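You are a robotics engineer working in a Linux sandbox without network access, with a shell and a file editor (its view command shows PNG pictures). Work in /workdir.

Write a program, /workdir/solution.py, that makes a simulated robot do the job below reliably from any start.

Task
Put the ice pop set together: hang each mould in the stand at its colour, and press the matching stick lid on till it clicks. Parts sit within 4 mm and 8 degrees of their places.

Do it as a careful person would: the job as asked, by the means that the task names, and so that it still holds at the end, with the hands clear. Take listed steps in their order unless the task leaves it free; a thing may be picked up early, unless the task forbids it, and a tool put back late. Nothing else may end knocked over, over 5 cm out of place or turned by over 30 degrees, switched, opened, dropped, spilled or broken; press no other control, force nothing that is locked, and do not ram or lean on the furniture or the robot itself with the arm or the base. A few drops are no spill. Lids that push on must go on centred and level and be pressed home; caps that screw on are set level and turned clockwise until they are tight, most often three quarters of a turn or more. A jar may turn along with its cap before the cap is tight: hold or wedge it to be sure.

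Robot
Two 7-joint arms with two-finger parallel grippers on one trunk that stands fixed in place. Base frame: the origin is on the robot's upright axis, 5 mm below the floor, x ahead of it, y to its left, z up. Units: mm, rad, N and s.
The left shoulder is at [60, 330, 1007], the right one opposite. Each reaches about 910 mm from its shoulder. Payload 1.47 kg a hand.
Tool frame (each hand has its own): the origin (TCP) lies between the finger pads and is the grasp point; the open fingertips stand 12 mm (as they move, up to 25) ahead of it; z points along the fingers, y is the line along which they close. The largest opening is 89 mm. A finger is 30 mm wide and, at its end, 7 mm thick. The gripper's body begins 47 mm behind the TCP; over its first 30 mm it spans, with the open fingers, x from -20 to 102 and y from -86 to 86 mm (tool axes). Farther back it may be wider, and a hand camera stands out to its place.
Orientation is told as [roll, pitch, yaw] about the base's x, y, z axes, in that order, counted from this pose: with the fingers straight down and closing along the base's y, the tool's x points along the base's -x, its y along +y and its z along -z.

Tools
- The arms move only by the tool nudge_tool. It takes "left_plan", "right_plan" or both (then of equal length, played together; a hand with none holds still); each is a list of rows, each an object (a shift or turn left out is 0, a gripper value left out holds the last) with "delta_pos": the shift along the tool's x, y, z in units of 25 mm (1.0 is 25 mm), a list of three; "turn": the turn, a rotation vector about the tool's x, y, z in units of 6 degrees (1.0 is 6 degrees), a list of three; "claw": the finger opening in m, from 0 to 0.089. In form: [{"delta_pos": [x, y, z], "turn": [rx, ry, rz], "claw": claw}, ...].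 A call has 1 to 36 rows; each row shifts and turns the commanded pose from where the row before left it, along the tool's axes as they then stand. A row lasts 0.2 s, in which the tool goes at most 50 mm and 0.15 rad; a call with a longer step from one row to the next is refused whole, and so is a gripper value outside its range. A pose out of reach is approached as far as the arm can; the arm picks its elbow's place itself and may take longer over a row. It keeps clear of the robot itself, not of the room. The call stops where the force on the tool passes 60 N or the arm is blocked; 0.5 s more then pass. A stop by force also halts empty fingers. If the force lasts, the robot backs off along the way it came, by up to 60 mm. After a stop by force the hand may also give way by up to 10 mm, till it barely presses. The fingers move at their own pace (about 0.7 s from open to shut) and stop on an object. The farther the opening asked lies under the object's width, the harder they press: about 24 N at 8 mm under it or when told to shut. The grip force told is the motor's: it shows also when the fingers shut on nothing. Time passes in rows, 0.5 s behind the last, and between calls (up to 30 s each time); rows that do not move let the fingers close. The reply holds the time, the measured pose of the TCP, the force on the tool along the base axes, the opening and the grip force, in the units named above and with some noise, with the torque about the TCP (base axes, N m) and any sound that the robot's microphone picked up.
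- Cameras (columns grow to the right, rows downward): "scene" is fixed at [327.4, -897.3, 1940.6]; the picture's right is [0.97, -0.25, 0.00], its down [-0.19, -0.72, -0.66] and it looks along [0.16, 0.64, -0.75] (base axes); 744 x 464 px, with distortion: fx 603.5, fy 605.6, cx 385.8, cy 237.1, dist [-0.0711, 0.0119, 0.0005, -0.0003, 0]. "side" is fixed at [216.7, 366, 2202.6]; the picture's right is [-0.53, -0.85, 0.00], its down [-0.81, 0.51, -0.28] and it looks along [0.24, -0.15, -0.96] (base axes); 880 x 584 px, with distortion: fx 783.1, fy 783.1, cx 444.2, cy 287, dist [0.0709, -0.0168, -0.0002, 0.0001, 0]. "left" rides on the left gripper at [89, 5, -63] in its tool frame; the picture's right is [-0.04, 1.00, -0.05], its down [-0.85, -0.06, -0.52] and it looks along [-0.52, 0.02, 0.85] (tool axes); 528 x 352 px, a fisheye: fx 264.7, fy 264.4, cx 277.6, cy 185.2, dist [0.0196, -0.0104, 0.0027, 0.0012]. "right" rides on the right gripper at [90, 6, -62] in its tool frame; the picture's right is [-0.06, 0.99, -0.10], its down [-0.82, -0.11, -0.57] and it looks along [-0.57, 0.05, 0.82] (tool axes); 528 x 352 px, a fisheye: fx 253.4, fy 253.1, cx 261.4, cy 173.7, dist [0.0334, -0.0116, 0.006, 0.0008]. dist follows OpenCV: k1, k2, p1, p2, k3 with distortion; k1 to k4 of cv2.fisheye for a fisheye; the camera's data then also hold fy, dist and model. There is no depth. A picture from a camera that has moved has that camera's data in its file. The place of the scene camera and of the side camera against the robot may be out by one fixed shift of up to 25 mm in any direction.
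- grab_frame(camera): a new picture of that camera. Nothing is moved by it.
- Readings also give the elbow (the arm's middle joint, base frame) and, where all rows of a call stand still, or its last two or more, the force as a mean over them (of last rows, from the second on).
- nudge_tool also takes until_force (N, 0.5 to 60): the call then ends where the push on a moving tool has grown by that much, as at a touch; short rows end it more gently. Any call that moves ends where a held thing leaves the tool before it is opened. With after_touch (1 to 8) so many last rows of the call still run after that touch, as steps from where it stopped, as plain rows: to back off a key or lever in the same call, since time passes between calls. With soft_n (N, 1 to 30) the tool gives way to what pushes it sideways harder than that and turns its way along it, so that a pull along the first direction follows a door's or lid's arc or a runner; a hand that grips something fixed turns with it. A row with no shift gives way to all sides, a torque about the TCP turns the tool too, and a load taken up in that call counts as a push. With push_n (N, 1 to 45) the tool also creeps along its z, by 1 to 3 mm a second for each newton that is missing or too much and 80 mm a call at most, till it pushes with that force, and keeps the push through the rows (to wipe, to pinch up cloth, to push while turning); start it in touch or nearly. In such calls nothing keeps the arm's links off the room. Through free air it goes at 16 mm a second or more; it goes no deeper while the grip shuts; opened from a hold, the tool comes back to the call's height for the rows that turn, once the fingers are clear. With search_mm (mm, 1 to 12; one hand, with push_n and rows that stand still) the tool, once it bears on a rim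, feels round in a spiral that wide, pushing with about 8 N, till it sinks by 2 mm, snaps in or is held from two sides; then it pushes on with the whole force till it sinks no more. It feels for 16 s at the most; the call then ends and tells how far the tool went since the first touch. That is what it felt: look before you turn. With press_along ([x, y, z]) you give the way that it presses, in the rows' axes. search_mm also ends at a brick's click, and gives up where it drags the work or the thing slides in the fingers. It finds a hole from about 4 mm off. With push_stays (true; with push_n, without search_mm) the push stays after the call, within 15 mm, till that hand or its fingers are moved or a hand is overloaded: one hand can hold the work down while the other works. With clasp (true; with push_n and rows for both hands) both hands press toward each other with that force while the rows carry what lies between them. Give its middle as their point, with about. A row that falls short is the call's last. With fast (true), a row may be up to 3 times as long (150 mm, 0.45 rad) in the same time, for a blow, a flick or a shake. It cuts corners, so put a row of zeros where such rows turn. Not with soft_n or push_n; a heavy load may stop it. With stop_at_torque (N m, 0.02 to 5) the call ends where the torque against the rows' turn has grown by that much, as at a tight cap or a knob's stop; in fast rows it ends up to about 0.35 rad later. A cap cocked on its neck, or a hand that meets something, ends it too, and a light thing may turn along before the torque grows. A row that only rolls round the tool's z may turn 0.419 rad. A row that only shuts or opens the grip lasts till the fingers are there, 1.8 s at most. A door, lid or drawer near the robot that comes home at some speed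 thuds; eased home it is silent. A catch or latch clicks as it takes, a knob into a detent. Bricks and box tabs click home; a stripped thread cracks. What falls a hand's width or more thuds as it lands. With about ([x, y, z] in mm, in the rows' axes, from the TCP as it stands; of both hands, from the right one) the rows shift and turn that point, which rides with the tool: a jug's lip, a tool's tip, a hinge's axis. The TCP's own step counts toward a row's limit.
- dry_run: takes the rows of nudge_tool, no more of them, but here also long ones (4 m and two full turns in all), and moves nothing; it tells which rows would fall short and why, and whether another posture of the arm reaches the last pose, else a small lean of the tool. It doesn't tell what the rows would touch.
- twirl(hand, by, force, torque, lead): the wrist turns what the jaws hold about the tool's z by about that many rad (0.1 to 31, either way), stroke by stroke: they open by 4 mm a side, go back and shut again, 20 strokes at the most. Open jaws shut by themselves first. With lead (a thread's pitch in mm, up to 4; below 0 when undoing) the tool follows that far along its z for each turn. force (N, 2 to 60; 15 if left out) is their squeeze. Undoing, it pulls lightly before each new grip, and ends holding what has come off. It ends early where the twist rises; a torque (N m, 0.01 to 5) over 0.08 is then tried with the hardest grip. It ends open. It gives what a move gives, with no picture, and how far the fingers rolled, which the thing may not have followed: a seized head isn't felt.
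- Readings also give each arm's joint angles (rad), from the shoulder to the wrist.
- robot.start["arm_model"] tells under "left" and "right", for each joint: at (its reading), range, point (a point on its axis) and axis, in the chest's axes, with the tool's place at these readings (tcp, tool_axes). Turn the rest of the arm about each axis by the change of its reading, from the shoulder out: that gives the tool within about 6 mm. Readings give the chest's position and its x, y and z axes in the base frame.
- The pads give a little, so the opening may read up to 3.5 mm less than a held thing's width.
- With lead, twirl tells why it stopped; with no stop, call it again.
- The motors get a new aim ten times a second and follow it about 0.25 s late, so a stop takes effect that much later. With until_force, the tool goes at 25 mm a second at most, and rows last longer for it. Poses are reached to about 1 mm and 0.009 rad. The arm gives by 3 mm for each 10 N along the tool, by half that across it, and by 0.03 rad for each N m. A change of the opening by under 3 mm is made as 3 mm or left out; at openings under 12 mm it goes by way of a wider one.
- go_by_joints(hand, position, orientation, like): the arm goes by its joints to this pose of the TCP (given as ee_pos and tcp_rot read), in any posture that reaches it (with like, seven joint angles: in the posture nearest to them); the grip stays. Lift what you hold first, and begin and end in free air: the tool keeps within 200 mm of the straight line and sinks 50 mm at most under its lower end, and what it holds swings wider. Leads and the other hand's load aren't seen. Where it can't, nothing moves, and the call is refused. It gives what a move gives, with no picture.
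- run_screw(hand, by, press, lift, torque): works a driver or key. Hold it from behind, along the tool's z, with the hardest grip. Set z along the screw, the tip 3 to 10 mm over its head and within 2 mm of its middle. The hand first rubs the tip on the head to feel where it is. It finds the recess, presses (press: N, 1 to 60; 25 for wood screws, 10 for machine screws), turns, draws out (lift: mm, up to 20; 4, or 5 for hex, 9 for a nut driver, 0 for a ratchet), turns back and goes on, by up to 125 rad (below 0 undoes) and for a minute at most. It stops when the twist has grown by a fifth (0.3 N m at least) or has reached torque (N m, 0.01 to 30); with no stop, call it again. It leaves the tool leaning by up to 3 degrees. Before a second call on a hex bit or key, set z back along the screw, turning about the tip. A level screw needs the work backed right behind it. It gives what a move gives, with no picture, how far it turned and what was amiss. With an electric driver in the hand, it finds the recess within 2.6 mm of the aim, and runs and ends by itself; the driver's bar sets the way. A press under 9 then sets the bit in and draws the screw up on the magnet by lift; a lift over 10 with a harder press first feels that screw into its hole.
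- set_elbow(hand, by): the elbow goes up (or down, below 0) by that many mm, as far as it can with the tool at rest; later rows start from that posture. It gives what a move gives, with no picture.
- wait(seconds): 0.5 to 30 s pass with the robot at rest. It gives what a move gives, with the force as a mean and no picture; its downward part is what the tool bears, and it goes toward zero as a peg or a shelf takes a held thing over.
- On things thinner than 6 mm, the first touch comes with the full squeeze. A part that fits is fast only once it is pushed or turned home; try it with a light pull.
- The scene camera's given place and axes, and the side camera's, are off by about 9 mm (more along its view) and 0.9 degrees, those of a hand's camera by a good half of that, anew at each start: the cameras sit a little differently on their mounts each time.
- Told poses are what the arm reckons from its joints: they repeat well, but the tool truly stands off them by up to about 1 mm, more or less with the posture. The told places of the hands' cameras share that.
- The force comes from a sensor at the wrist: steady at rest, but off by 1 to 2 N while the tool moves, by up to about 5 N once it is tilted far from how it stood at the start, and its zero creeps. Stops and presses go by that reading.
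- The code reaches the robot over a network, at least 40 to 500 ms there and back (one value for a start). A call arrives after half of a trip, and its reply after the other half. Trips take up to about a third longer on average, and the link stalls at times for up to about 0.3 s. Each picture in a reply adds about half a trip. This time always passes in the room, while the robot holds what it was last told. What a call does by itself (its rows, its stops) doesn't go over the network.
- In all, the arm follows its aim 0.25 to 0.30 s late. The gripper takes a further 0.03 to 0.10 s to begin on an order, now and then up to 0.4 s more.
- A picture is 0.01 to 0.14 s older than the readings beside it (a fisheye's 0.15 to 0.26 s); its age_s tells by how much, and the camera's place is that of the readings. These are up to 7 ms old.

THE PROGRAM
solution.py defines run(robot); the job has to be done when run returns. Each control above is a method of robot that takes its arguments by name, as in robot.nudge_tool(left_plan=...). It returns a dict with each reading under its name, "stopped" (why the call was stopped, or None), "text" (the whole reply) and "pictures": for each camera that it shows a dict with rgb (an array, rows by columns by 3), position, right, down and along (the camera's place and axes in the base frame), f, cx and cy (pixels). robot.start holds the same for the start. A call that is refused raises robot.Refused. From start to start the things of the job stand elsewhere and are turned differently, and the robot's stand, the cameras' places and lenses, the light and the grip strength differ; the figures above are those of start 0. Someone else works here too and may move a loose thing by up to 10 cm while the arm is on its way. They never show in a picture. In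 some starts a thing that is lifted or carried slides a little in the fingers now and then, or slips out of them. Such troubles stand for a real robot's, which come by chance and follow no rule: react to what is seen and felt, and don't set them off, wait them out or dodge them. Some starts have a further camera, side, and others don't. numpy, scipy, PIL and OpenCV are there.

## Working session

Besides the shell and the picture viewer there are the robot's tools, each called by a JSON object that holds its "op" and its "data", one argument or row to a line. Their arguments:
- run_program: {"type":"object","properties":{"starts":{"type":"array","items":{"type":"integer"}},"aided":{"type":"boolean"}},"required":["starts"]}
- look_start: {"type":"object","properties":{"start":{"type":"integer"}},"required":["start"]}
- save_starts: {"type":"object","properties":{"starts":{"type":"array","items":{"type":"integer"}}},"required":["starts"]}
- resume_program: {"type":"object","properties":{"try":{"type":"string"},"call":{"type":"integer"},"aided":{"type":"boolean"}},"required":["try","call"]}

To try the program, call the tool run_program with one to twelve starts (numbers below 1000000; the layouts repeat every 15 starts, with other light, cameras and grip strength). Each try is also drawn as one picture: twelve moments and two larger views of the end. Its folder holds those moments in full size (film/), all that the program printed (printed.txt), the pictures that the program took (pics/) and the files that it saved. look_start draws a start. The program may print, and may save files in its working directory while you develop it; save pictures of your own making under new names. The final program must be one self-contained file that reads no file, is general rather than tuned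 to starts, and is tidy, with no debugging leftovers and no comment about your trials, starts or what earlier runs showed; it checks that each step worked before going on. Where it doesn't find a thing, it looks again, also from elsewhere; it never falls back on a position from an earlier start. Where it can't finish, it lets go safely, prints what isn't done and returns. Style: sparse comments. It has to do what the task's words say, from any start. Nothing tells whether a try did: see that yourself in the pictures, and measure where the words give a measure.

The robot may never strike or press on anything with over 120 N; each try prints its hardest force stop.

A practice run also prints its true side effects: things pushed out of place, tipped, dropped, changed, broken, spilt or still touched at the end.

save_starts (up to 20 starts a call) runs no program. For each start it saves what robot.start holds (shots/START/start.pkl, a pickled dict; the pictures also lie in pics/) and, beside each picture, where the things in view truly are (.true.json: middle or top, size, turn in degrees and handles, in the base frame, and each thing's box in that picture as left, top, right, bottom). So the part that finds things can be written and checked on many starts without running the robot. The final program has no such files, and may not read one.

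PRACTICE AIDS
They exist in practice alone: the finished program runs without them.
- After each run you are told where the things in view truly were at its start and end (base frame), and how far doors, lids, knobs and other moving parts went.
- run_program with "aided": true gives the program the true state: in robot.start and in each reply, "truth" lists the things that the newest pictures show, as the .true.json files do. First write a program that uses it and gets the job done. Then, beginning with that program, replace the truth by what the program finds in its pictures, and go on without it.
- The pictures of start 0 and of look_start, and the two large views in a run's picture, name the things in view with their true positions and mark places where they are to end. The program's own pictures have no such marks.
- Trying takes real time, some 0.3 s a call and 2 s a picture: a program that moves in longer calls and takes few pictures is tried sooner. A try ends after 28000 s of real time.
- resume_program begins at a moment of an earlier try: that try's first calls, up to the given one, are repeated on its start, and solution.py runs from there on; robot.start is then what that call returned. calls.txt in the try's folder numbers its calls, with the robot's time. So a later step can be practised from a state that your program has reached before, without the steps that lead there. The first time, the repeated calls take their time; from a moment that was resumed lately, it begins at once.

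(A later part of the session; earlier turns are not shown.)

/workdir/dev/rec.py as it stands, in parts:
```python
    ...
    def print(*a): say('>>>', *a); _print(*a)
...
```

```bash
cd /workdir && awk 'NR<=14' runs/011_start113/log.txt | cut -c1-200; N=$(grep -n -m1 '>>> Setback' runs/011_start113/log.txt | cut -d: -f1); sed -n "$((N-42)),$((N+3))p" runs/011_start113/log.txt | cut -c1-260
```

```text
[3 p0 t7] swing left
[4 p0 t10] swing right
[64 p18 t122] survey scale 245.7 table 730.0 [730.0, 806.0] [-1.6  4.2  1.6  0.3  0.1 -0.4] [ 0.7  1.3 -1.6 -0.1 -0.1  0.1]
[64 p18 t122]      stand [816.3 187.6 767.9] tilt 0 m0.92 err[ 0.3  0.6 -0.1 -0.4  0. ]
[64 p18 t122]      rest [684.8 -18.9 763.3] tilt 0 m0.94 err[0.8 0.1 0.3 0.4 0.1]
[64 p18 t122]      orange mould [555.5 590.8 773.2] tilt 0 m0.93 err[-0.5 -0.2  0.2 -0.9  0. ]
[64 p18 t122]      purple mould [606.3 393.3 773.4] tilt 0 m0.95 err[-0.7  0.3  0.4  0.3  0. ]
[64 p18 t122]      green mould [660.9 282.  773.5] tilt 0 m0.93 err[-0.1  1.   0.5 -0.3  0. ]
[64 p18 t122]      pink mould [700.4 195.3 773.4] tilt 0 m0.96 err[-0.6  0.3  0.4  0.5  0. ]
[64 p18 t122]      orange lid [698.4 -43.5 796.3] tilt 0 m0.82 err[ 0.4 -0.5 -0.7  2.5  0. ]
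[64 p18 t122]      purple lid [597.3  48.1 752.9] tilt 78 m0.87 err[-0.7  0.1 -0.1 -0.5 -0.2]
[64 p18 t122]      green lid [ 714.2 -214.3  745.1] tilt 77 m0.94 err[ 0.2 -0.3  0.1 -0.3 -0.8]
[64 p18 t122]      pink lid [671.    5.9 796. ] tilt 0 m0.90 err[ 0.  -0.1 -1.   0.6  0. ]
[70 p20 t132] locate pink mould [701.1 192.7 773.6] tilt 0 m0.90 err[ 0.1 -2.3  0.6 -0.2  0. ]
[142 p40 t240] inspect 2 True  [(0.75, 153), (0.67, 286)] [-0.2 -0.1  0.5  0.1  0.   0. ] err[-0.6 -0.1  0.5 -0.4  0.3]
[142 p40 t240] confirm stand True 0.98 [ 1.  -0.1  0.1  0.  -0.   0.1] err[-0.  -0.4  0.3 -0.1  0. ]
[145 p40 t248] hang True [-0.1 -0.   0.9 -0.2  0.1 -0.3] [0.2 0.2 0.7]
[149 p42 t251] seated purple mould True 0.97 [-0.   0.1  1.  -0.2 -0.3 -0.4]
[157 p44 t264] locate orange mould [556.4 589.6 773.6] tilt 0 m0.92 err[ 0.4 -1.4  0.6 -0.6  0. ]
[157 p44 t264] ROUTE orange mould 0.6 [('left', 'F20', 'goal')]
[160 p45 t268] confirm orange mould True 0.98 [ 1.2 -1.2 -0.2  0.  -0.   0.1] err[-0.2  0.2  0.4 -0.5  0. ]
[163 p45 t274] closed 26.7 [0.3 0.3 0.3]
[165 p46 t276] inspect 1 True  [(0.77, 151)] [ 0.3 -0.3  0.1  0.   0.   0.1] err[ 1.1 -0.4  0.3 -0.3 -0.9]
[171 p48 t287] inspect 2 True  [(0.72, 151), (0.81, 288)] [-0.1 -0.3  0.1  0.   0.   0.1] err[ 0.  -0.6  0.1 -0.1 -0.8]
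[171 p48 t287] confirm stand True 0.97 [ 0.1 -0.  -0.  -0.   0.  -0.1] err[-0.1 -0.5  0.3 -0.2  0. ]
[174 p48 t295] hang True [-0.1  1.   0.6  0.1 -0.  -0.4] [0.2 0.3 0.4]
[178 p50 t298] seated orange mould True 0.98 [-0.   0.4  0.1 -0.3 -0.2 -0.8]
[186 p52 t311] locate pink lid [670.4   5.4 797.3] tilt 0 m0.79 err[-0.6 -0.6  0.3 -0.7  0. ]
[186 p52 t311] ROUTE pink lid 1.0 [('left', 'F40', 'goal')]
[189 p53 t315] confirm pink lid True 0.95 [-0.1 -0.3 -0.2  0.  -0.   1. ] err[-0.2 -0.5  0.   0.3  0. ]
[192 p53 t320] closed 8.2 [0.  0.5 0.5]
[194 p54 t326] inspect 1 True  [(0.71, 143)] [ 0.5 -0.1  0.   0.   0.  -0. ] err[0.6 0.5 0.1 0.2 0.1]
[200 p56 t333] inspect 2 True  [(0.71, 144), (0.68, 288)] [ 0.2 -0.1  0.   0.1 -0.   0. ] err[ 0.  -0.5 -0.1  0.4  0.2]
[200 p56 t333] confirm stand True 0.95 [ 0.5  0.1 -0.1 -0.   0.   0.1] err[ 0.1 -1.   0.2 -0.1  0. ]
[204 p58 t339] inspect 2 True  [(0.64, 143), (0.58, 320)] [ 0.2 -0.1  0.2 -0.2  0.  -0.1] err[-0.  -0.5  0.3 -0.2  0.3]
[204 p58 t339] confirm stand True 0.96 [ 0.1 -0.  -0.   0.  -0.   0. ] err[ 0.1 -1.1  0.2 -0.1  0. ]
[226 p58 t365] STOP stopped in row 2 (left hand): the arm was blocked; the commanded pose is now the measured one
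[226 p58 t365] press False 2.7:1/1 2.6:3/0 2.6:5/2 2.6:6/1 2.5:8/2 2.5:10/3 2.5:12/1 2.4:14/2 2.4:15/1 2.3:17/2 2.3:19/3 2.2:20/3 2.1:21/1 1.9:23/2 1.8:24/2 1.7:26/2 1.2:27/2 0.8:29/2 -1.0:29/2 -1.7:30/1 -1.0:3/1
[238 p62 t380] inspect 2 True SLID [(0.69, 139), (0.76, 286)] [ 0.  -1.2  4.  -2.6  0.   0.1] err[-0.4 -0.5  0.4  0.2 -0.6]
[238 p62 t380] confirm stand True 0.98 [ 0.4  0.5  0.  -0.   0.   0.1] err[-0.3 -0.4  0.2  0.   0. ]
[242 p64 t385] inspect 2 True  [(0.69, 139), (0.46, 320)] [-0.   0.1 -0.1  0.1 -0.   0. ] err[ 0.3 -0.5  0.6  0.1 -0.9]
[242 p64 t385] confirm stand True 0.96 [-0.2  0.1  0.   0.   0.   0.1] err[-0.3 -0.2  0.2  0.1  0. ]
[262 p64 t409] STOP stopped in row 2 (left hand): the arm was blocked; the commanded pose is now the measured one
[262 p64 t409] press False 2.9:1/0 2.8:3/0 2.7:5/1 2.7:7/2 2.6:9/2 2.6:10/0 2.6:12/1 2.5:14/2 2.5:15/2 2.4:17/2 2.4:18/1 2.4:20/2 2.3:21/3 2.2:22/2 2.1:25/3 2.0:26/2 1.9:28/3 2.2:29/2 2.7:4/2
[274 p68 t424] inspect 2 True  [(0.7, 140), (0.69, 287)] [-0.1 -0.1 -0.6  0.2 -0.6  0.3] err[-0.5 -0.1  0.7  0.5  0.7]
[274 p68 t424] confirm stand True 0.97 [ 0.6  0.7 -0.   0.  -0.   0.2] err[-0.5 -0.6  0.2  0.3  0. ]
[278 p70 t429] inspect 2 True  [(0.68, 140), (0.51, 319)] [ 0.2  0.1  0.1 -0.   0.  -0.1] err[ 0.1 -0.7 -0.3  0.1 -0.6]
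[278 p70 t429] confirm stand True 0.96 [ 0.3  0.3 -0.   0.   0.   0. ] err[-0.2 -0.9  0.2  0.3  0. ]
[298 p70 t453] STOP stopped in row 2 (left hand): the arm was blocked; the commanded pose is now the measured one
[298 p70 t453] press False 2.8:1/0 2.7:3/0 2.6:4/1 2.5:6/1 2.4:8/2 2.4:9/1 2.3:11/2 2.2:13/3 2.2:14/1 2.1:16/3 2.1:18/1 2.0:20/2 2.0:21/1 1.9:24/2 1.9:24/2 1.8:26/2 1.7:28/3 1.6:29/2 2.3:4/2
[310 p74 t468] inspect 2 True  [(0.7, 140), (0.69, 287)] [-0.  -0.3  0.2 -1.9 -0.2 -0. ] err[-0.4 -0.1  0.9  0.1  0.6]
[310 p74 t468] confirm stand True 0.93 [ 0.3  0.7 -0.  -0.   0.   0.2] err[-0.4 -0.1  0.2  0.6  0. ]
[314 p76 t473] inspect 2 True  [(0.68, 140), (0.42, 320)] [ 0.1  0.2 -0.   0.  -0.  -0.1] err[-0.1 -0.4  0.5  0.5 -1.7]
[314 p76 t473] confirm stand True 0.96 [ 0.3  0.2  0.  -0.  -0.   0. ] err[-0.2 -0.3  0.2  0.6  0. ]
[334 p76 t497] STOP stopped in row 2 (left hand): the arm was blocked; the commanded pose is now the measured one
[334 p76 t497] press False 3.1:1/0 3.1:3/0 3.0:5/1 3.0:7/0 2.9:8/1 2.8:10/2 2.6:12/1 2.6:13/2 2.3:15/1 2.2:17/2 2.2:19/3 2.2:20/2 2.2:22/1 2.1:24/2 2.1:26/2 2.1:27/1 2.0:30/2 2.0:31/0 2.7:4/1
[340 p78 t506] >>> Setback: the pink lid did not go into its place.
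[340 p78 t506] ROUTE pink lid 12.6 [('left', 'F44', 'air'), ('right', 'T-110', 'air'), ('left', 'F-40', 'goal')]
[346 p80 t520] inspect 2 True  [(0.64, 139), (0.82, 149)] [ 0.3 -0.1  0.   0.6 -0.1  0.3] err[  0.2   0.8  -0.9 -83.9  -0.1]
[349 p80 t526] closed 59.7 [-0.2 -0.1  0.7]
```

```bash
cd /workdir; echo; for f in runs/01[01]_*/log.txt runs/009*/log.txt; do echo $f; grep -E "press (True|False)" $f | awk '{n=NF-5; printf "%s n=%d last=%s %s | ", $5, n, $(NF-3), $(NF-1)} END{print ""}' | cut -c1-330; done
```

```text
runs/010_start107/log.txt
True n=12 last=-3.6:25/2 -4.2:17/1* | True n=12 last=-4.2:27/2 -4.9:16/2* | True n=13 last=-3.2:35/2 -3.8:21/1* | True n=11 last=-3.9:27/2 -4.7:14/0* | 
runs/010_start108/log.txt
True n=9 last=-0.3:20/2 -8.7:20/2* | True n=7 last=0.7:15/1 -1.8:14/1* | True n=8 last=-1.0:16/2 -2.8:16/2* | True n=10 last=-2.7:18/1* -2.6:9/1* | 
runs/010_start109/log.txt
True n=10 last=1.5:24/3 0.8:30/3 | True n=11 last=0.6:30/3 -0.1:28/1* | True n=11 last=0.6:32/3 -0.5:29/2* | True n=10 last=1.1:33/3 0.2:30/1* | 
runs/010_start110/log.txt
True n=13 last=-2.8:34/1 -3.6:21/3* | True n=12 last=-1.5:35/2 -2.2:31/2* | True n=11 last=-1.3:31/1 -2.6:28/1* | True n=11 last=-1.0:33/2 -2.2:30/1* | 
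runs/011_start112/log.txt
True n=5 last=1.9:4/1 0.9:11/2* | True n=5 last=1.1:4/0 0.3:11/2* | True n=5 last=1.1:4/0 0.3:8/1* | True n=8 last=2.3:14/2 1.0:14/0* | 
runs/011_start113/log.txt
False n=21 last=0.8:29/2 -1.7:30/1 | False n=19 last=2.0:26/2 2.2:29/2 | False n=19 last=1.8:26/2 1.6:29/2 | False n=19 last=2.1:27/1 2.0:31/0 | False n=20 last=0.8:27/2 -0.4:29/1 | False n=19 last=1.4:26/3 1.1:28/2 | False n=19 last=1.0:25/2 0.9:29/4 | False n=19 last=1.2:25/1 1.0:29/3 | False n=21 last=0.5:29/1 -1.7:31/0 | Fal
runs/011_start114/log.txt
True n=4 last=-0.6:1/0 -1.9:8/1* | True n=6 last=0.4:9/2 -0.8:11/2* | True n=4 last=0.2:1/0 -1.0:9/2* | True n=4 last=1.3:1/0 0.1:10/3* | 
runs/011_start115/log.txt
True n=10 last=1.0:23/2 -0.1:21/1* | True n=7 last=1.2:14/2 0.2:21/3* | True n=7 last=1.7:14/2 0.3:15/1* | True n=9 last=1.0:22/2 0.0:13/1* | 
runs/011_start116/log.txt
True n=11 last=-0.1:21/2* -0.0:10/3* | True n=10 last=2.5:21/3 2.4:27/1 | True n=7 last=-0.4:11/2 -1.1:12/1* | True n=7 last=1.2:13/1 0.2:14/0* | 
runs/011_start117/log.txt
True n=10 last=0.9:20/3 0.2:15/1* | True n=11 last=0.4:26/2 -0.0:34/4 | True n=9 last=1.6:23/3 0.5:14/1* | 
runs/011_start118/log.txt
True n=11 last=0.8:29/4 0.6:37/4 | True n=11 last=0.8:31/4 -0.3:28/2* | True n=11 last=-0.4:33/4 -1.1:29/1* | True n=11 last=1.3:35/4 0.4:19/1* | 
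runs/011_start119/log.txt
False n=20 last=0.4:29/3 -0.4:33/3 | False n=20 last=0.6:29/2 0.5:33/3 | False n=20 last=0.4:30/5 0.4:33/3 | False n=20 last=0.4:30/3 0.3:34/3 | False n=19 last=0.9:27/5 0.6:30/2 | False n=19 last=0.7:27/4 0.5:30/4 | False n=19 last=0.3:28/3 0.1:30/4 | False n=20 last=0.4:28/3 0.0:32/3 | True n=11 last=0.7:30/4 -2.2:27/1* | True
runs/009_start0/log.txt
True n=10 last=0.3:23/2 -1.0:21/2* | True n=8 last=2.1:13/3 1.3:14/1* | True n=8 last=1.3:18/3 -0.2:17/1* | True n=9 last=1.4:19/3 0.1:18/0* | 
runs/009_start106/log.txt
True n=10 last=0.1:19/3* 0.5:10/2* | True n=12 last=-1.3:32/3 -2.6:19/3* | True n=10 last=0.9:19/2 0.3:15/1* | True n=12 last=-0.4:28/4 -0.5:19/2* | 
runs/009_start111/log.txt
True n=11 last=0.3:32/4 -0.8:28/1* | True n=12 last=-0.3:36/3 -1.5:31/2* | True n=12 last=0.7:36/2 -0.4:31/3* | True n=12 last=-0.2:33/3 -1.2:30/1* | 
```

```bash
cd /workdir && cat src/70_rig.py; grep -n -A28 "def push_home\|def press" src_v1/80_job.py | head -70
```

```text
# ---------------------------------------------------------------- the robot

ROW_SHIFT, ROW_TURN, MOST_ROWS = 42, 0.13, 36


def as_rows(steps):
    return [{"delta_pos": (step[:3, 3] / 25).tolist(), "turn": (np.degrees(rotvec(step[:3, :3])) / 6).tolist()}
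            for step in steps]


class Rig:
    """The robot's controls and latest readings, and what its hands hold."""

    def __init__(self, robot, sight):
        self.robot, self.sight, self.state = robot, sight, dict(robot.start)
        self.arms = {hand: Arm(robot.start, hand) for hand in HANDS}
        self.loads = {}
        self.clicks = 0
        self.mounts = {hand: inverse(self.tool(hand)) @ self.view(hand, robot.start).told for hand in HANDS}

    def tool(self, hand):
        turn = Rotation.from_euler("xyz", self.state[f"{hand}_tcp_rot"]).as_matrix()
        return frame(turn @ TOOL_DOWN, self.state[f"{hand}_ee_pos"])

    def joints(self, hand):
        return np.array(self.state[f"{hand}_joint angles"])

    def opening(self, hand):
        return float(np.clip(self.state[f"{hand}_gripper_width"], 0, 89))

    def force(self, hand):
        return np.array(self.state[f"{hand}_wrist_force"])

    def spheres(self, hand, opening=None):
        """The hand and its load as spheres in tool axes."""
        spheres = hand_spheres(self.opening(hand) if opening is None else opening)
        if hand in self.loads:
            load = self.loads[hand]
            marks = apply(load.pose, load.part.shape.marks * self.sight.scale)
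            spheres = np.r_[spheres, np.c_[marks, np.full(len(marks), 3)]]
        return spheres

    def body(self, hand):
        """A whole arm as spheres in the base frame."""
        _, centres, radii = self.arms[hand].forward(self.joints(hand)[None])
        spheres = hand_spheres(self.opening(hand))
        spheres = spheres[spheres[:, 3] > 2] + [0, 0, 0, 2]
        return np.r_[np.c_[centres[0], radii], np.c_[apply(self.tool(hand), spheres[:, :3]), spheres[:, 3]]]

    def view(self, hand, reply=None):
        picture = (reply or self.robot.grab_frame(camera=hand))["pictures"][hand]
        view = View(picture, hand, self.tool(hand), self.opening(hand), self.sight.offsets)
        view.block(self.body(OTHER[hand]))
        return view

    def call(self, control, **arguments):
        try:
            reply = control(**arguments)
        except self.robot.Refused as refusal:
            raise Stuck(f"the robot refused a move: {refusal}") from None
        self.state.update(reply)
        self.clicks += any(sound in str(reply.get("heard")) for sound in ("snap", "click"))
        for hand, load in list(self.loads.items()):
            load.part.pose = self.tool(hand) @ load.pose
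            if self.opening(hand) < 2 or (reply["stopped"] and self.opening(hand) < load.width - 5):
                del self.loads[hand]
                load.part.pose = frame(rot(np.pi / 2 * EY), [*load.part.pose[:2, 3], self.sight.table + 18])
                raise Trouble(f"the {load.part} slipped out of the {hand} hand")
        return reply["stopped"]

    def steps(self, hand, legs, pace):
        """Steps in the tool's own frame that lead through legs of poses, of even length within each leg."""
        rows = [self.tool(hand)]
        for leg in legs:
            poses = np.array([rows[-1], *leg])
            lengths = [max(np.divide(gap(a, b), (ROW_SHIFT, ROW_TURN))) + 1e-6 for a, b in zip(poses, poses[1:])]
            marks = np.r_[0, np.cumsum(lengths)]
            stops = np.linspace(0, marks[-1], 2 + int(marks[-1] / pace))[1:]
            rows.extend(frame(Slerp(marks, Rotation.from_matrix(poses[:, :3, :3]))(stops).as_matrix(),
                              np.transpose([np.interp(stops, marks, poses[:, i, 3]) for i in range(3)])))
        return inverse(rows[:-1]) @ rows[1:]

    def can_follow(self, hand, *legs):
        steps = self.steps(hand, legs, max(1, len(self.steps(hand, legs, 1)) / (MOST_ROWS - len(legs))))
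        try:
            reply = self.robot.dry_run(**{f"{hand}_plan": as_rows(steps)})
        except self.robot.Refused:
            return False
        return "short by" not in reply["text"]

    def play(self, hand, steps, opening=None, **options):
        """Runs steps, and tells why the robot stopped early if it did."""
        rows = as_rows(steps) + [{}]
        if opening is not None:
            rows[0]["claw"] = min(opening, 89) / 1000
        for first in range(0, len(rows), MOST_ROWS):
            stopped = self.call(self.robot.nudge_tool, **{f"{hand}_plan": rows[first:first + MOST_ROWS]}, **options)
            if stopped:
                return stopped
        return None

    def follow(self, hand, *legs, pace=1.0, **options):
        return self.play(hand, self.steps(hand, legs, pace), **options)

    def jaws(self, hand, opening):
        self.call(self.robot.nudge_tool, **{f"{hand}_plan": [{"claw": min(opening, 89) / 1000}, {}]})

    def swing_to(self, hand, pose):
        """Goes to a pose by the joints, into the posture that the planner counts on."""
        angles = Rotation.from_matrix(pose[:3, :3] @ TOOL_DOWN).as_euler("xyz")
        self.call(self.robot.go_by_joints, hand=hand, position=pose[:3, 3].tolist(), orientation=angles.tolist(),
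                  like=self.arms[hand].solve(pose[None])[0][0].tolist())


class Load:
    """A part in a hand: its pose in the tool's frame, whether that is well known, and the opening that holds it."""

    def __init__(self, part, pose, sure, width, final):
        self.part, self.pose, self.sure, self.width, self.final = part, pose, sure, width, final

    @property
    def grip(self):
        return Grip(inverse(self.pose), self.width, final=self.final)


296:    def press_on(self, hand, place):
297-        rig = self.rig
298-        part, clicks = rig.loads[hand].part, rig.clicks
299-        if self.steer(hand, shifted(place, 19 * UP), pace=0.12, until_force=4):
300-            return False
301-        place = self.line_up(hand, 18)
302-        if place is None:
303-            return False
304-        unloaded = rig.force(hand)
305-        self.steer(hand, shifted(place, -4 * UP), pace=0.04, until_force=3)
306-        axes, pushed, extra = rig.tool(hand)[:3, :3], np.zeros(3), 1
307-        while pushed[2] > -60 and extra >= 0:
308-            force = rig.force(hand) - unloaded
309-            if force[2] > HARDEST_PRESS or (force[2] > 12 and part.pose[2, 3] - place[2, 3] > 8 and rig.clicks == clicks):
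310-                break
311-            step = np.r_[np.clip(0.2 * force[:2], -1.2, 1.2), -2.0]
312-            pushed += step
313-            if rig.play(hand, [frame(origin=step @ axes)]):
314-                pushed[:] = 0
315-                break
316-            extra -= rig.clicks > clicks
317-        eased = min(max((rig.force(hand) - unloaded)[2], 0) / 1.2, -pushed[2]) / max(-pushed[2], 1)
318-        for _ in range(5):
319-            if (rig.force(hand) - unloaded)[2] > 6:
320-                rig.play(hand, [frame(origin=-0.25 * eased * pushed @ axes)])
321-        if rig.clicks > clicks:
322-            self.pressed.add(part)
323-        return part in self.pressed
324-
```

```bash
cd /workdir && sed -n 214,224p runs/011_start119/calls.txt | cut -c1-260; sed -n 200,208p runs/011_start113/calls.txt | cut -c1-200
cat > /tmp/p.py <<'E'
import pickle,numpy as np
np.set_printoptions(precision=1,suppress=True,linewidth=200)
for run,a,b in (('011_start119',218,240),('011_start113',204,227)):
    L=pickle.load(open(f'runs/{run}/log.pkl','rb'))
    for n,m in L['moves']:
        if a<=n<=b and n%3==0: print(n,m['left'][0][:3,3],m['left'][2],np.degrees(m['left'][1]))
E
python3 /tmp/p.py
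```

```text
214 354.5 s grab_frame
215 355.7 s nudge_tool
216 359.1 s nudge_tool
217 359.2 s grab_frame
218 359.4 s grab_frame
219 360.6 s nudge_tool
220 364.2 s nudge_tool
221 365.2 s nudge_tool
222 366.2 s nudge_tool
223 367.2 s nudge_tool
224 368.3 s nudge_tool
200 333.7 s grab_frame
201 334.9 s nudge_tool
202 338.6 s nudge_tool
203 338.7 s grab_frame
204 338.9 s grab_frame
205 340.1 s nudge_tool
206 343.5 s nudge_tool
207 344.5 s nudge_tool
208 345.6 s nudge_tool
219 [775.6  77.4 881.7] [-0.2  0.8 -0.3] [  41.    46.5  -25.4   83.   -14.    21.3 -129.2]
222 [776.7  76.5 864. ] [-1.2  1.2  4.6] [  41.3   48.7  -25.9   82.5  -14.8   19.9 -127.6]
225 [776.8  76.5 864.2] [-3.   2.1 10.5] [  41.4   48.7  -26.1   82.7  -15.    19.4 -127.2]
228 [776.6  76.5 864.1] [-2.2  1.8 15.5] [  41.7   48.7  -26.5   83.3  -15.3   18.5 -126.8]
231 [776.4  76.5 863.9] [-1.4  1.8 21.2] [  42.1   48.7  -27.1   83.9  -15.6   17.5 -126.1]
234 [776.4  76.5 863.7] [-1.3  1.9 25.6] [  42.3   48.8  -27.4   84.2  -15.8   16.8 -125.5]
237 [776.8  76.7 863.2] [-3.2  1.9 30.9] [  42.5   48.9  -27.8   84.6  -16.1   15.8 -125. ]
240 [777.4  76.8 886.6] [-0.1  1.1 -0.8] [  42.3   46.2  -27.3   84.9  -17.3   17.4 -125.1]
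207 [824.6 101.1 865.7] [0.  0.3 3.1] [ 25.8  54.  -10.4  67.8 -28.2  26.7  55.4]
210 [824.9 100.9 865.6] [-1.3  0.8  8.2] [ 25.8  54.2 -10.4  67.6 -28.2  26.9  55.2]
213 [824.8 100.7 865.5] [-1.8  1.3 13.6] [ 26.   54.2 -10.7  67.9 -28.4  26.4  55.7]
216 [824.9 100.9 865.4] [-2.8  1.2 18.9] [ 26.1  54.1 -11.   68.3 -28.6  25.7  56.1]
219 [824.8 101.2 865. ] [-1.5  0.7 23. ] [ 26.5  54.  -11.7  69.  -29.   24.5  56.9]
222 [825.3 101.1 864.3] [-2.1  1.2 27.1] [ 26.8  54.1 -12.3  69.3 -29.3  23.8  57.6]
225 [825.4 101.  861.4] [-0.2  0.8 29.7] [ 27.1  54.3 -13.   69.8 -29.6  22.6  58.5]
```

```bash
cd /workdir && cat > dev/x_push.py <<'E'
import numpy as np
from scipy.spatial.transform import Rotation
np.set_printoptions(precision=1, suppress=True, linewidth=200)
def run(robot):
    s = dict(robot.start)
    def axes(): return Rotation.from_euler("xyz", s["left_tcp_rot"]).as_matrix() @ np.diag([-1., 1, -1])
    def show(tag, r):
        s.update(r); print(tag, s['clock'], np.array(s['left_ee_pos']), np.degrees(s['left_tcp_rot']), np.array(s['left_wrist_force']), r.get('heard'), r.get('stopped'))
    show('start', s)
    for n in (10, 20, 28, 36, 45):
        r = robot.nudge_tool(left_plan=[{}] * 12, push_n=n, press_along=(np.array([0, 0, -1.]) @ axes()).tolist())
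        show(n, r)
        if n == 10: print(r['text'][:300])
        if r.get('heard'): break
    show('wait', robot.wait(seconds=1))
    show('still', robot.nudge_tool(left_plan=[{}] * 2))
E
cp dev/x_push.py solution.py
```

```text
(no output)
```

{"op": "resume_program", "data": {
  "try": "011_start119",
  "call": 220
}}

```text
start 119: the program ran to its end; ended at 382 s after 7 calls; force stops 0; side effects: pop lid orange is still touched; picture: runs/012_start119/film.png
truly, at the start (base frame, mm): mould stand middle [768.0, 155.0, 776.0], turned 101.0 degrees; orange ice pop mould middle [690.0, 339.0, 781.0], turned -57.0 degrees; purple ice pop mould middle [549.0, 342.0, 781.0], turned 14.0 degrees; green ice pop mould middle [577.0, 241.0, 781.0], turned -12.0 degrees; pink ice pop mould middle [767.0, 419.0, 781.0], turned -75.0 degrees; orange stick lid middle [581.0, -148.0, 755.0], turned -137.0 degrees; purple stick lid middle [631.0, 54.0, 755.0], turned -17.0 degrees; green stick lid middle [601.0, -241.0, 755.0], turned -137.0 degrees; pink stick lid middle [687.0, -90.0, 802.0], turned 93.0 degrees; wooden lid rest middle [689.0, -116.0, 771.0], turned -87.0 degrees
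truly, at the end (base frame, mm): mould stand middle [774.0, 150.0, 776.0], turned 102.0 degrees; orange ice pop mould middle [791.0, 74.0, 788.0], turned -78.0 degrees; purple ice pop mould middle [780.0, 125.0, 788.0], turned 102.0 degrees; green ice pop mould middle [769.0, 175.0, 788.0], turned -78.0 degrees; pink ice pop mould middle [757.0, 226.0, 788.0], turned -78.0 degrees; orange stick lid middle [791.0, 74.0, 822.0], turned 101.0 degrees; purple stick lid middle [631.0, 54.0, 755.0], turned -17.0 degrees; green stick lid middle [601.0, -241.0, 755.0], turned -137.0 degrees; pink stick lid middle [687.0, -90.0, 802.0], turned 93.0 degrees; wooden lid rest middle [689.0, -116.0, 771.0], turned -87.0 degrees; long-life milk carton middle [891.0, -216.0, 841.0], turned -50.0 degrees; leaflet middle [1048.0, 124.0, 866.0], turned -80.0 degrees
start 364.2 [776.4  76.6 864.2] [ -0.3 -39.9  10.8] [-0.2  0.8  0.3] None stopped in row 15 (left hand): the force on the tool changed by as much as was asked; the commanded pose now lies on the row's line, as far along as the tool got
10 367.2 [777.3  76.3 864.2] [ -0.5 -40.3  11. ] [-4.1  2.4  9.6] None None
clock: 367.2
left_ee_pos: [777.3, 76.3, 864.2]
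left_tcp_rot: [-0.009, -0.704, 0.192]
left_wrist_force: [-4.1, 2.4, 9.6]
left_mean force: [-3.89, 2.18, 8.69]
left_wrist_torque: [0.0, 0.07, -0.05]
left_gripper_width: 7.5
left_grip_force: 20.3
left_joint angles: [0.721, 0.852, -0.454, 1.44, -0.26, 0.34
20 370.2 [778.2  75.9 863.8] [ -0.9 -40.9  11.2] [-6.5  3.3 19.5] None None
28 373.3 [779.3  75.4 863.3] [ -1.1 -41.6  11.4] [-8.8  4.9 27.7] None None
36 376.3 [780.4  75.2 862.6] [ -1.6 -42.1  11.7] [-10.8   5.6  36.5] None None
45 379.8 [781.7  74.6 861.7] [ -1.2 -42.5  11.6] [-1.2  1.2  1.5] snap stopped in row 12 (left hand): the arm was blocked; the commanded pose is now the measured one
wait 381.4 [782.   74.6 861.7] [ -1.3 -42.6  11.6] [-2.1  1.5  2.4] None None
still 382.4 [782.   74.6 861.7] [ -1.3 -42.6  11.6] [-1.8  1.6  2. ] None None
```

```bash
cd /workdir && cat > dev/x_push.py <<'E'
import numpy as np
from scipy.spatial.transform import Rotation
np.set_printoptions(precision=1, suppress=True, linewidth=200)
def run(robot):
    s = dict(robot.start)
    def axes(): return Rotation.from_euler("xyz", s["left_tcp_rot"]).as_matrix() @ np.diag([-1., 1, -1])
    def show(tag, r):
        s.update(r); print(tag, s['clock'], np.array(s['left_ee_pos']), np.degrees(s['left_tcp_rot']), np.array(s['left_wrist_force']), r.get('heard'), str(r.get('stopped'))[:50])
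    for n in (4, 8, 12, 16, 20, 24, 28, 32, 36, 40, 43, 45, 45, 45, 30, 15, 2):
        side = np.r_[np.clip(0.3 * np.array(s['left_wrist_force'][:2]), -2, 2), 0] @ axes()
        r = robot.nudge_tool(left_plan=[{'delta_pos': (side / 25).tolist()}] + [{}] * 5, push_n=n, press_along=(np.array([0, 0, -1.]) @ axes()).tolist())
        show(n, r)
    show('still', robot.nudge_tool(left_plan=[{}] * 2))
E
cp dev/x_push.py solution.py
```

```text
(no output)
```

{"op": "resume_program", "data": {
  "try": "011_start113",
  "call": 206
}}

```text
start 113: the program ran to its end; ended at 378 s after 18 calls; force stops 0; side effects: pop lid pink is still touched; picture: runs/013_start113/film.png
truly, at the start (base frame, mm): mould stand middle [816.0, 187.0, 768.0], turned -79.0 degrees; orange ice pop mould middle [556.0, 591.0, 773.0], turned -28.0 degrees; purple ice pop mould middle [607.0, 393.0, 773.0], turned -98.0 degrees; green ice pop mould middle [661.0, 281.0, 773.0], turned 32.0 degrees; pink ice pop mould middle [701.0, 195.0, 773.0], turned 110.0 degrees; orange stick lid middle [698.0, -43.0, 797.0], turned 119.0 degrees; purple stick lid middle [598.0, 48.0, 753.0], turned 127.0 degrees; green stick lid middle [714.0, -214.0, 745.0], turned -126.0 degrees; pink stick lid middle [671.0, 6.0, 797.0], turned 125.0 degrees; returnable bottle middle [707.0, 538.0, 869.0], turned 161.0 degrees; wooden lid rest middle [684.0, -19.0, 763.0], turned -61.0 degrees
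truly, at the end (base frame, mm): mould stand middle [831.0, 180.0, 768.0], turned -77.0 degrees; orange ice pop mould middle [813.0, 263.0, 782.0], turned -78.0 degrees; purple ice pop mould middle [825.0, 207.0, 782.0], turned -78.0 degrees; green ice pop mould middle [837.0, 152.0, 782.0], turned 103.0 degrees; pink ice pop mould middle [848.0, 96.0, 782.0], turned 102.0 degrees; orange stick lid middle [698.0, -43.0, 797.0], turned 119.0 degrees; purple stick lid middle [598.0, 48.0, 753.0], turned 127.0 degrees; green stick lid middle [714.0, -214.0, 745.0], turned -126.0 degrees; pink stick lid middle [848.0, 97.0, 819.0], turned 101.0 degrees; leaflet middle [1017.0, 147.0, 861.0], turned -82.0 degrees; wooden lid rest middle [684.0, -19.0, 763.0], turned -61.0 degrees
4 345.3 [824.8 101.  865.7] [   0.1   39.9 -168.7] [-0.7  0.3  3.5] None None
8 347.2 [824.7 100.9 865.6] [   0.2   40.1 -168.6] [-1.4  1.   7.9] None None
12 349.0 [824.9 100.8 865.6] [   0.3   40.2 -168.6] [-3.4  1.9 11.7] None None
16 350.9 [824.7 100.9 865.5] [   0.6   40.7 -168.4] [-1.4  0.6 15.8] None None
20 352.7 [825.2 100.9 865. ] [   0.7   40.9 -168.4] [-3.5  1.2 19.4] None None
24 354.6 [825.3 101.  864.6] [   0.9   41.4 -168.3] [-2.4  1.  23. ] None None
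28 356.5 [825.3 101.2 864.4] [   1.2   41.9 -168.1] [-2.5  1.2 26.9] None None
32 358.8 [826.  100.8 862.1] [   1.2   42.3 -167.9] [-1.2  0.5  3.5] None stopped in row 6 (left hand): the arm was blocked;
36 360.7 [830.   99.5 860.9] [   2.4   44.2 -167.2] [-8.7  2.9 30.2] None None
40 363.0 [829.8  99.4 860.5] [   1.5   44.2 -167.9] [-1.6  0.   3.4] snap stopped in row 6 (left hand): the arm was blocked;
43 364.9 [833.3  97.4 859.6] [   1.8   45.7 -167.8] [-10.4   4.2  34.1] None None
45 367.2 [833.6  97.2 859.8] [   1.7   46.4 -167.7] [-1.4  0.2  3.4] None stopped in row 6 (left hand): the arm was blocked;
45 369.1 [836.8  95.9 859.7] [   1.8   47.9 -167.6] [-10.8   5.   35.7] None None
45 371.4 [837.1  95.7 859.9] [   1.8   48.6 -167.6] [-1.7 -0.2  3.4] None stopped in row 6 (left hand): the arm was blocked;
30 373.3 [839.2  94.6 859.6] [   2.    49.5 -167.4] [-7.8  4.4 27.7] None None
15 375.1 [838.8  95.  859.7] [   2.5   49.6 -167.2] [ 0.4  0.7 15. ] None None
2 377.0 [836.6  96.  860. ] [   2.4   49.  -167.3] [ 1.  -1.1  3. ] None None
still 378.0 [836.6  96.  860. ] [   2.4   49.  -167.3] [ 1.  -0.9  3. ] None None
```

```bash
cd /workdir && cat > dev/x_push.py <<'E'
import numpy as np
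from scipy.spatial.transform import Rotation
np.set_printoptions(precision=1, suppress=True, linewidth=200)
def run(robot):
    s = dict(robot.start)
    axes = Rotation.from_euler("xyz", s["left_tcp_rot"]).as_matrix() @ np.diag([-1., 1, -1])
    def show(tag, r):
        s.update(r); print(tag, s['clock'], np.array(s['left_ee_pos']), np.degrees(s['left_tcp_rot']), np.array(s['left_wrist_force']), r.get('heard'), str(r.get('stopped'))[:70])
    row = lambda v: {'delta_pos': (v @ axes / 25).tolist()}
    pushed = np.zeros(3)
    for i in range(9):
        step = np.r_[np.clip(0.25 * np.array(s['left_wrist_force'][:2]), -1.5, 1.5), -3]; pushed += step
        r = robot.nudge_tool(left_plan=[row(step), {}]); s.update(r)
    show(pushed, r)
    way = pushed + np.r_[0.25 * np.array(s['left_wrist_force'][:2]), 0]; way /= -way[2]
    F = s['left_wrist_force'][2]
    show('push', robot.nudge_tool(left_plan=[row(2.5 * way)] * 18, until_force=48 - F))
    show('still', robot.nudge_tool(left_plan=[{}] * 2))
E
cp dev/x_push.py solution.py
```

```text
(no output)
```

{"op": "resume_program", "data": {
  "try": "011_start113",
  "call": 206
}}

```text
start 113: the program ran to its end; ended at 358 s after 11 calls; force stops 0; side effects: pop lid pink is still touched; picture: runs/014_start113/film.png
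truly, at the start (base frame, mm): mould stand middle [816.0, 187.0, 768.0], turned -79.0 degrees; orange ice pop mould middle [556.0, 591.0, 773.0], turned -28.0 degrees; purple ice pop mould middle [607.0, 393.0, 773.0], turned -98.0 degrees; green ice pop mould middle [661.0, 281.0, 773.0], turned 32.0 degrees; pink ice pop mould middle [701.0, 195.0, 773.0], turned 110.0 degrees; orange stick lid middle [698.0, -43.0, 797.0], turned 119.0 degrees; purple stick lid middle [598.0, 48.0, 753.0], turned 127.0 degrees; green stick lid middle [714.0, -214.0, 745.0], turned -126.0 degrees; pink stick lid middle [671.0, 6.0, 797.0], turned 125.0 degrees; returnable bottle middle [707.0, 538.0, 869.0], turned 161.0 degrees; wooden lid rest middle [684.0, -19.0, 763.0], turned -61.0 degrees
truly, at the end (base frame, mm): mould stand middle [818.0, 185.0, 768.0], turned -79.0 degrees; orange ice pop mould middle [803.0, 269.0, 782.0], turned -80.0 degrees; purple ice pop mould middle [813.0, 213.0, 782.0], turned -79.0 degrees; green ice pop mould middle [823.0, 157.0, 782.0], turned 101.0 degrees; pink ice pop mould middle [835.0, 102.0, 782.0], turned 101.0 degrees; orange stick lid middle [698.0, -43.0, 797.0], turned 119.0 degrees; purple stick lid middle [598.0, 48.0, 753.0], turned 127.0 degrees; green stick lid middle [714.0, -214.0, 745.0], turned -126.0 degrees; pink stick lid middle [835.0, 102.0, 819.0], turned 101.0 degrees; leaflet middle [1017.0, 147.0, 861.0], turned -82.0 degrees; wooden lid rest middle [684.0, -19.0, 763.0], turned -61.0 degrees
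[ -3.6   1.6 -27. ] 353.0 [825.1 101.2 865. ] [   1.    41.3 -168.2] [-2.4  0.9 22.7] None None
push 356.6 [825.6 101.4 860.9] [   1.4   43.2 -167.9] [-1.5  0.4  2.5] snap stopped in row 15 (left hand): the force on the tool changed by as muc
still 357.6 [825.7 101.3 860.9] [   1.3   43.3 -168. ] [-1.   0.4  2.9] None None
```

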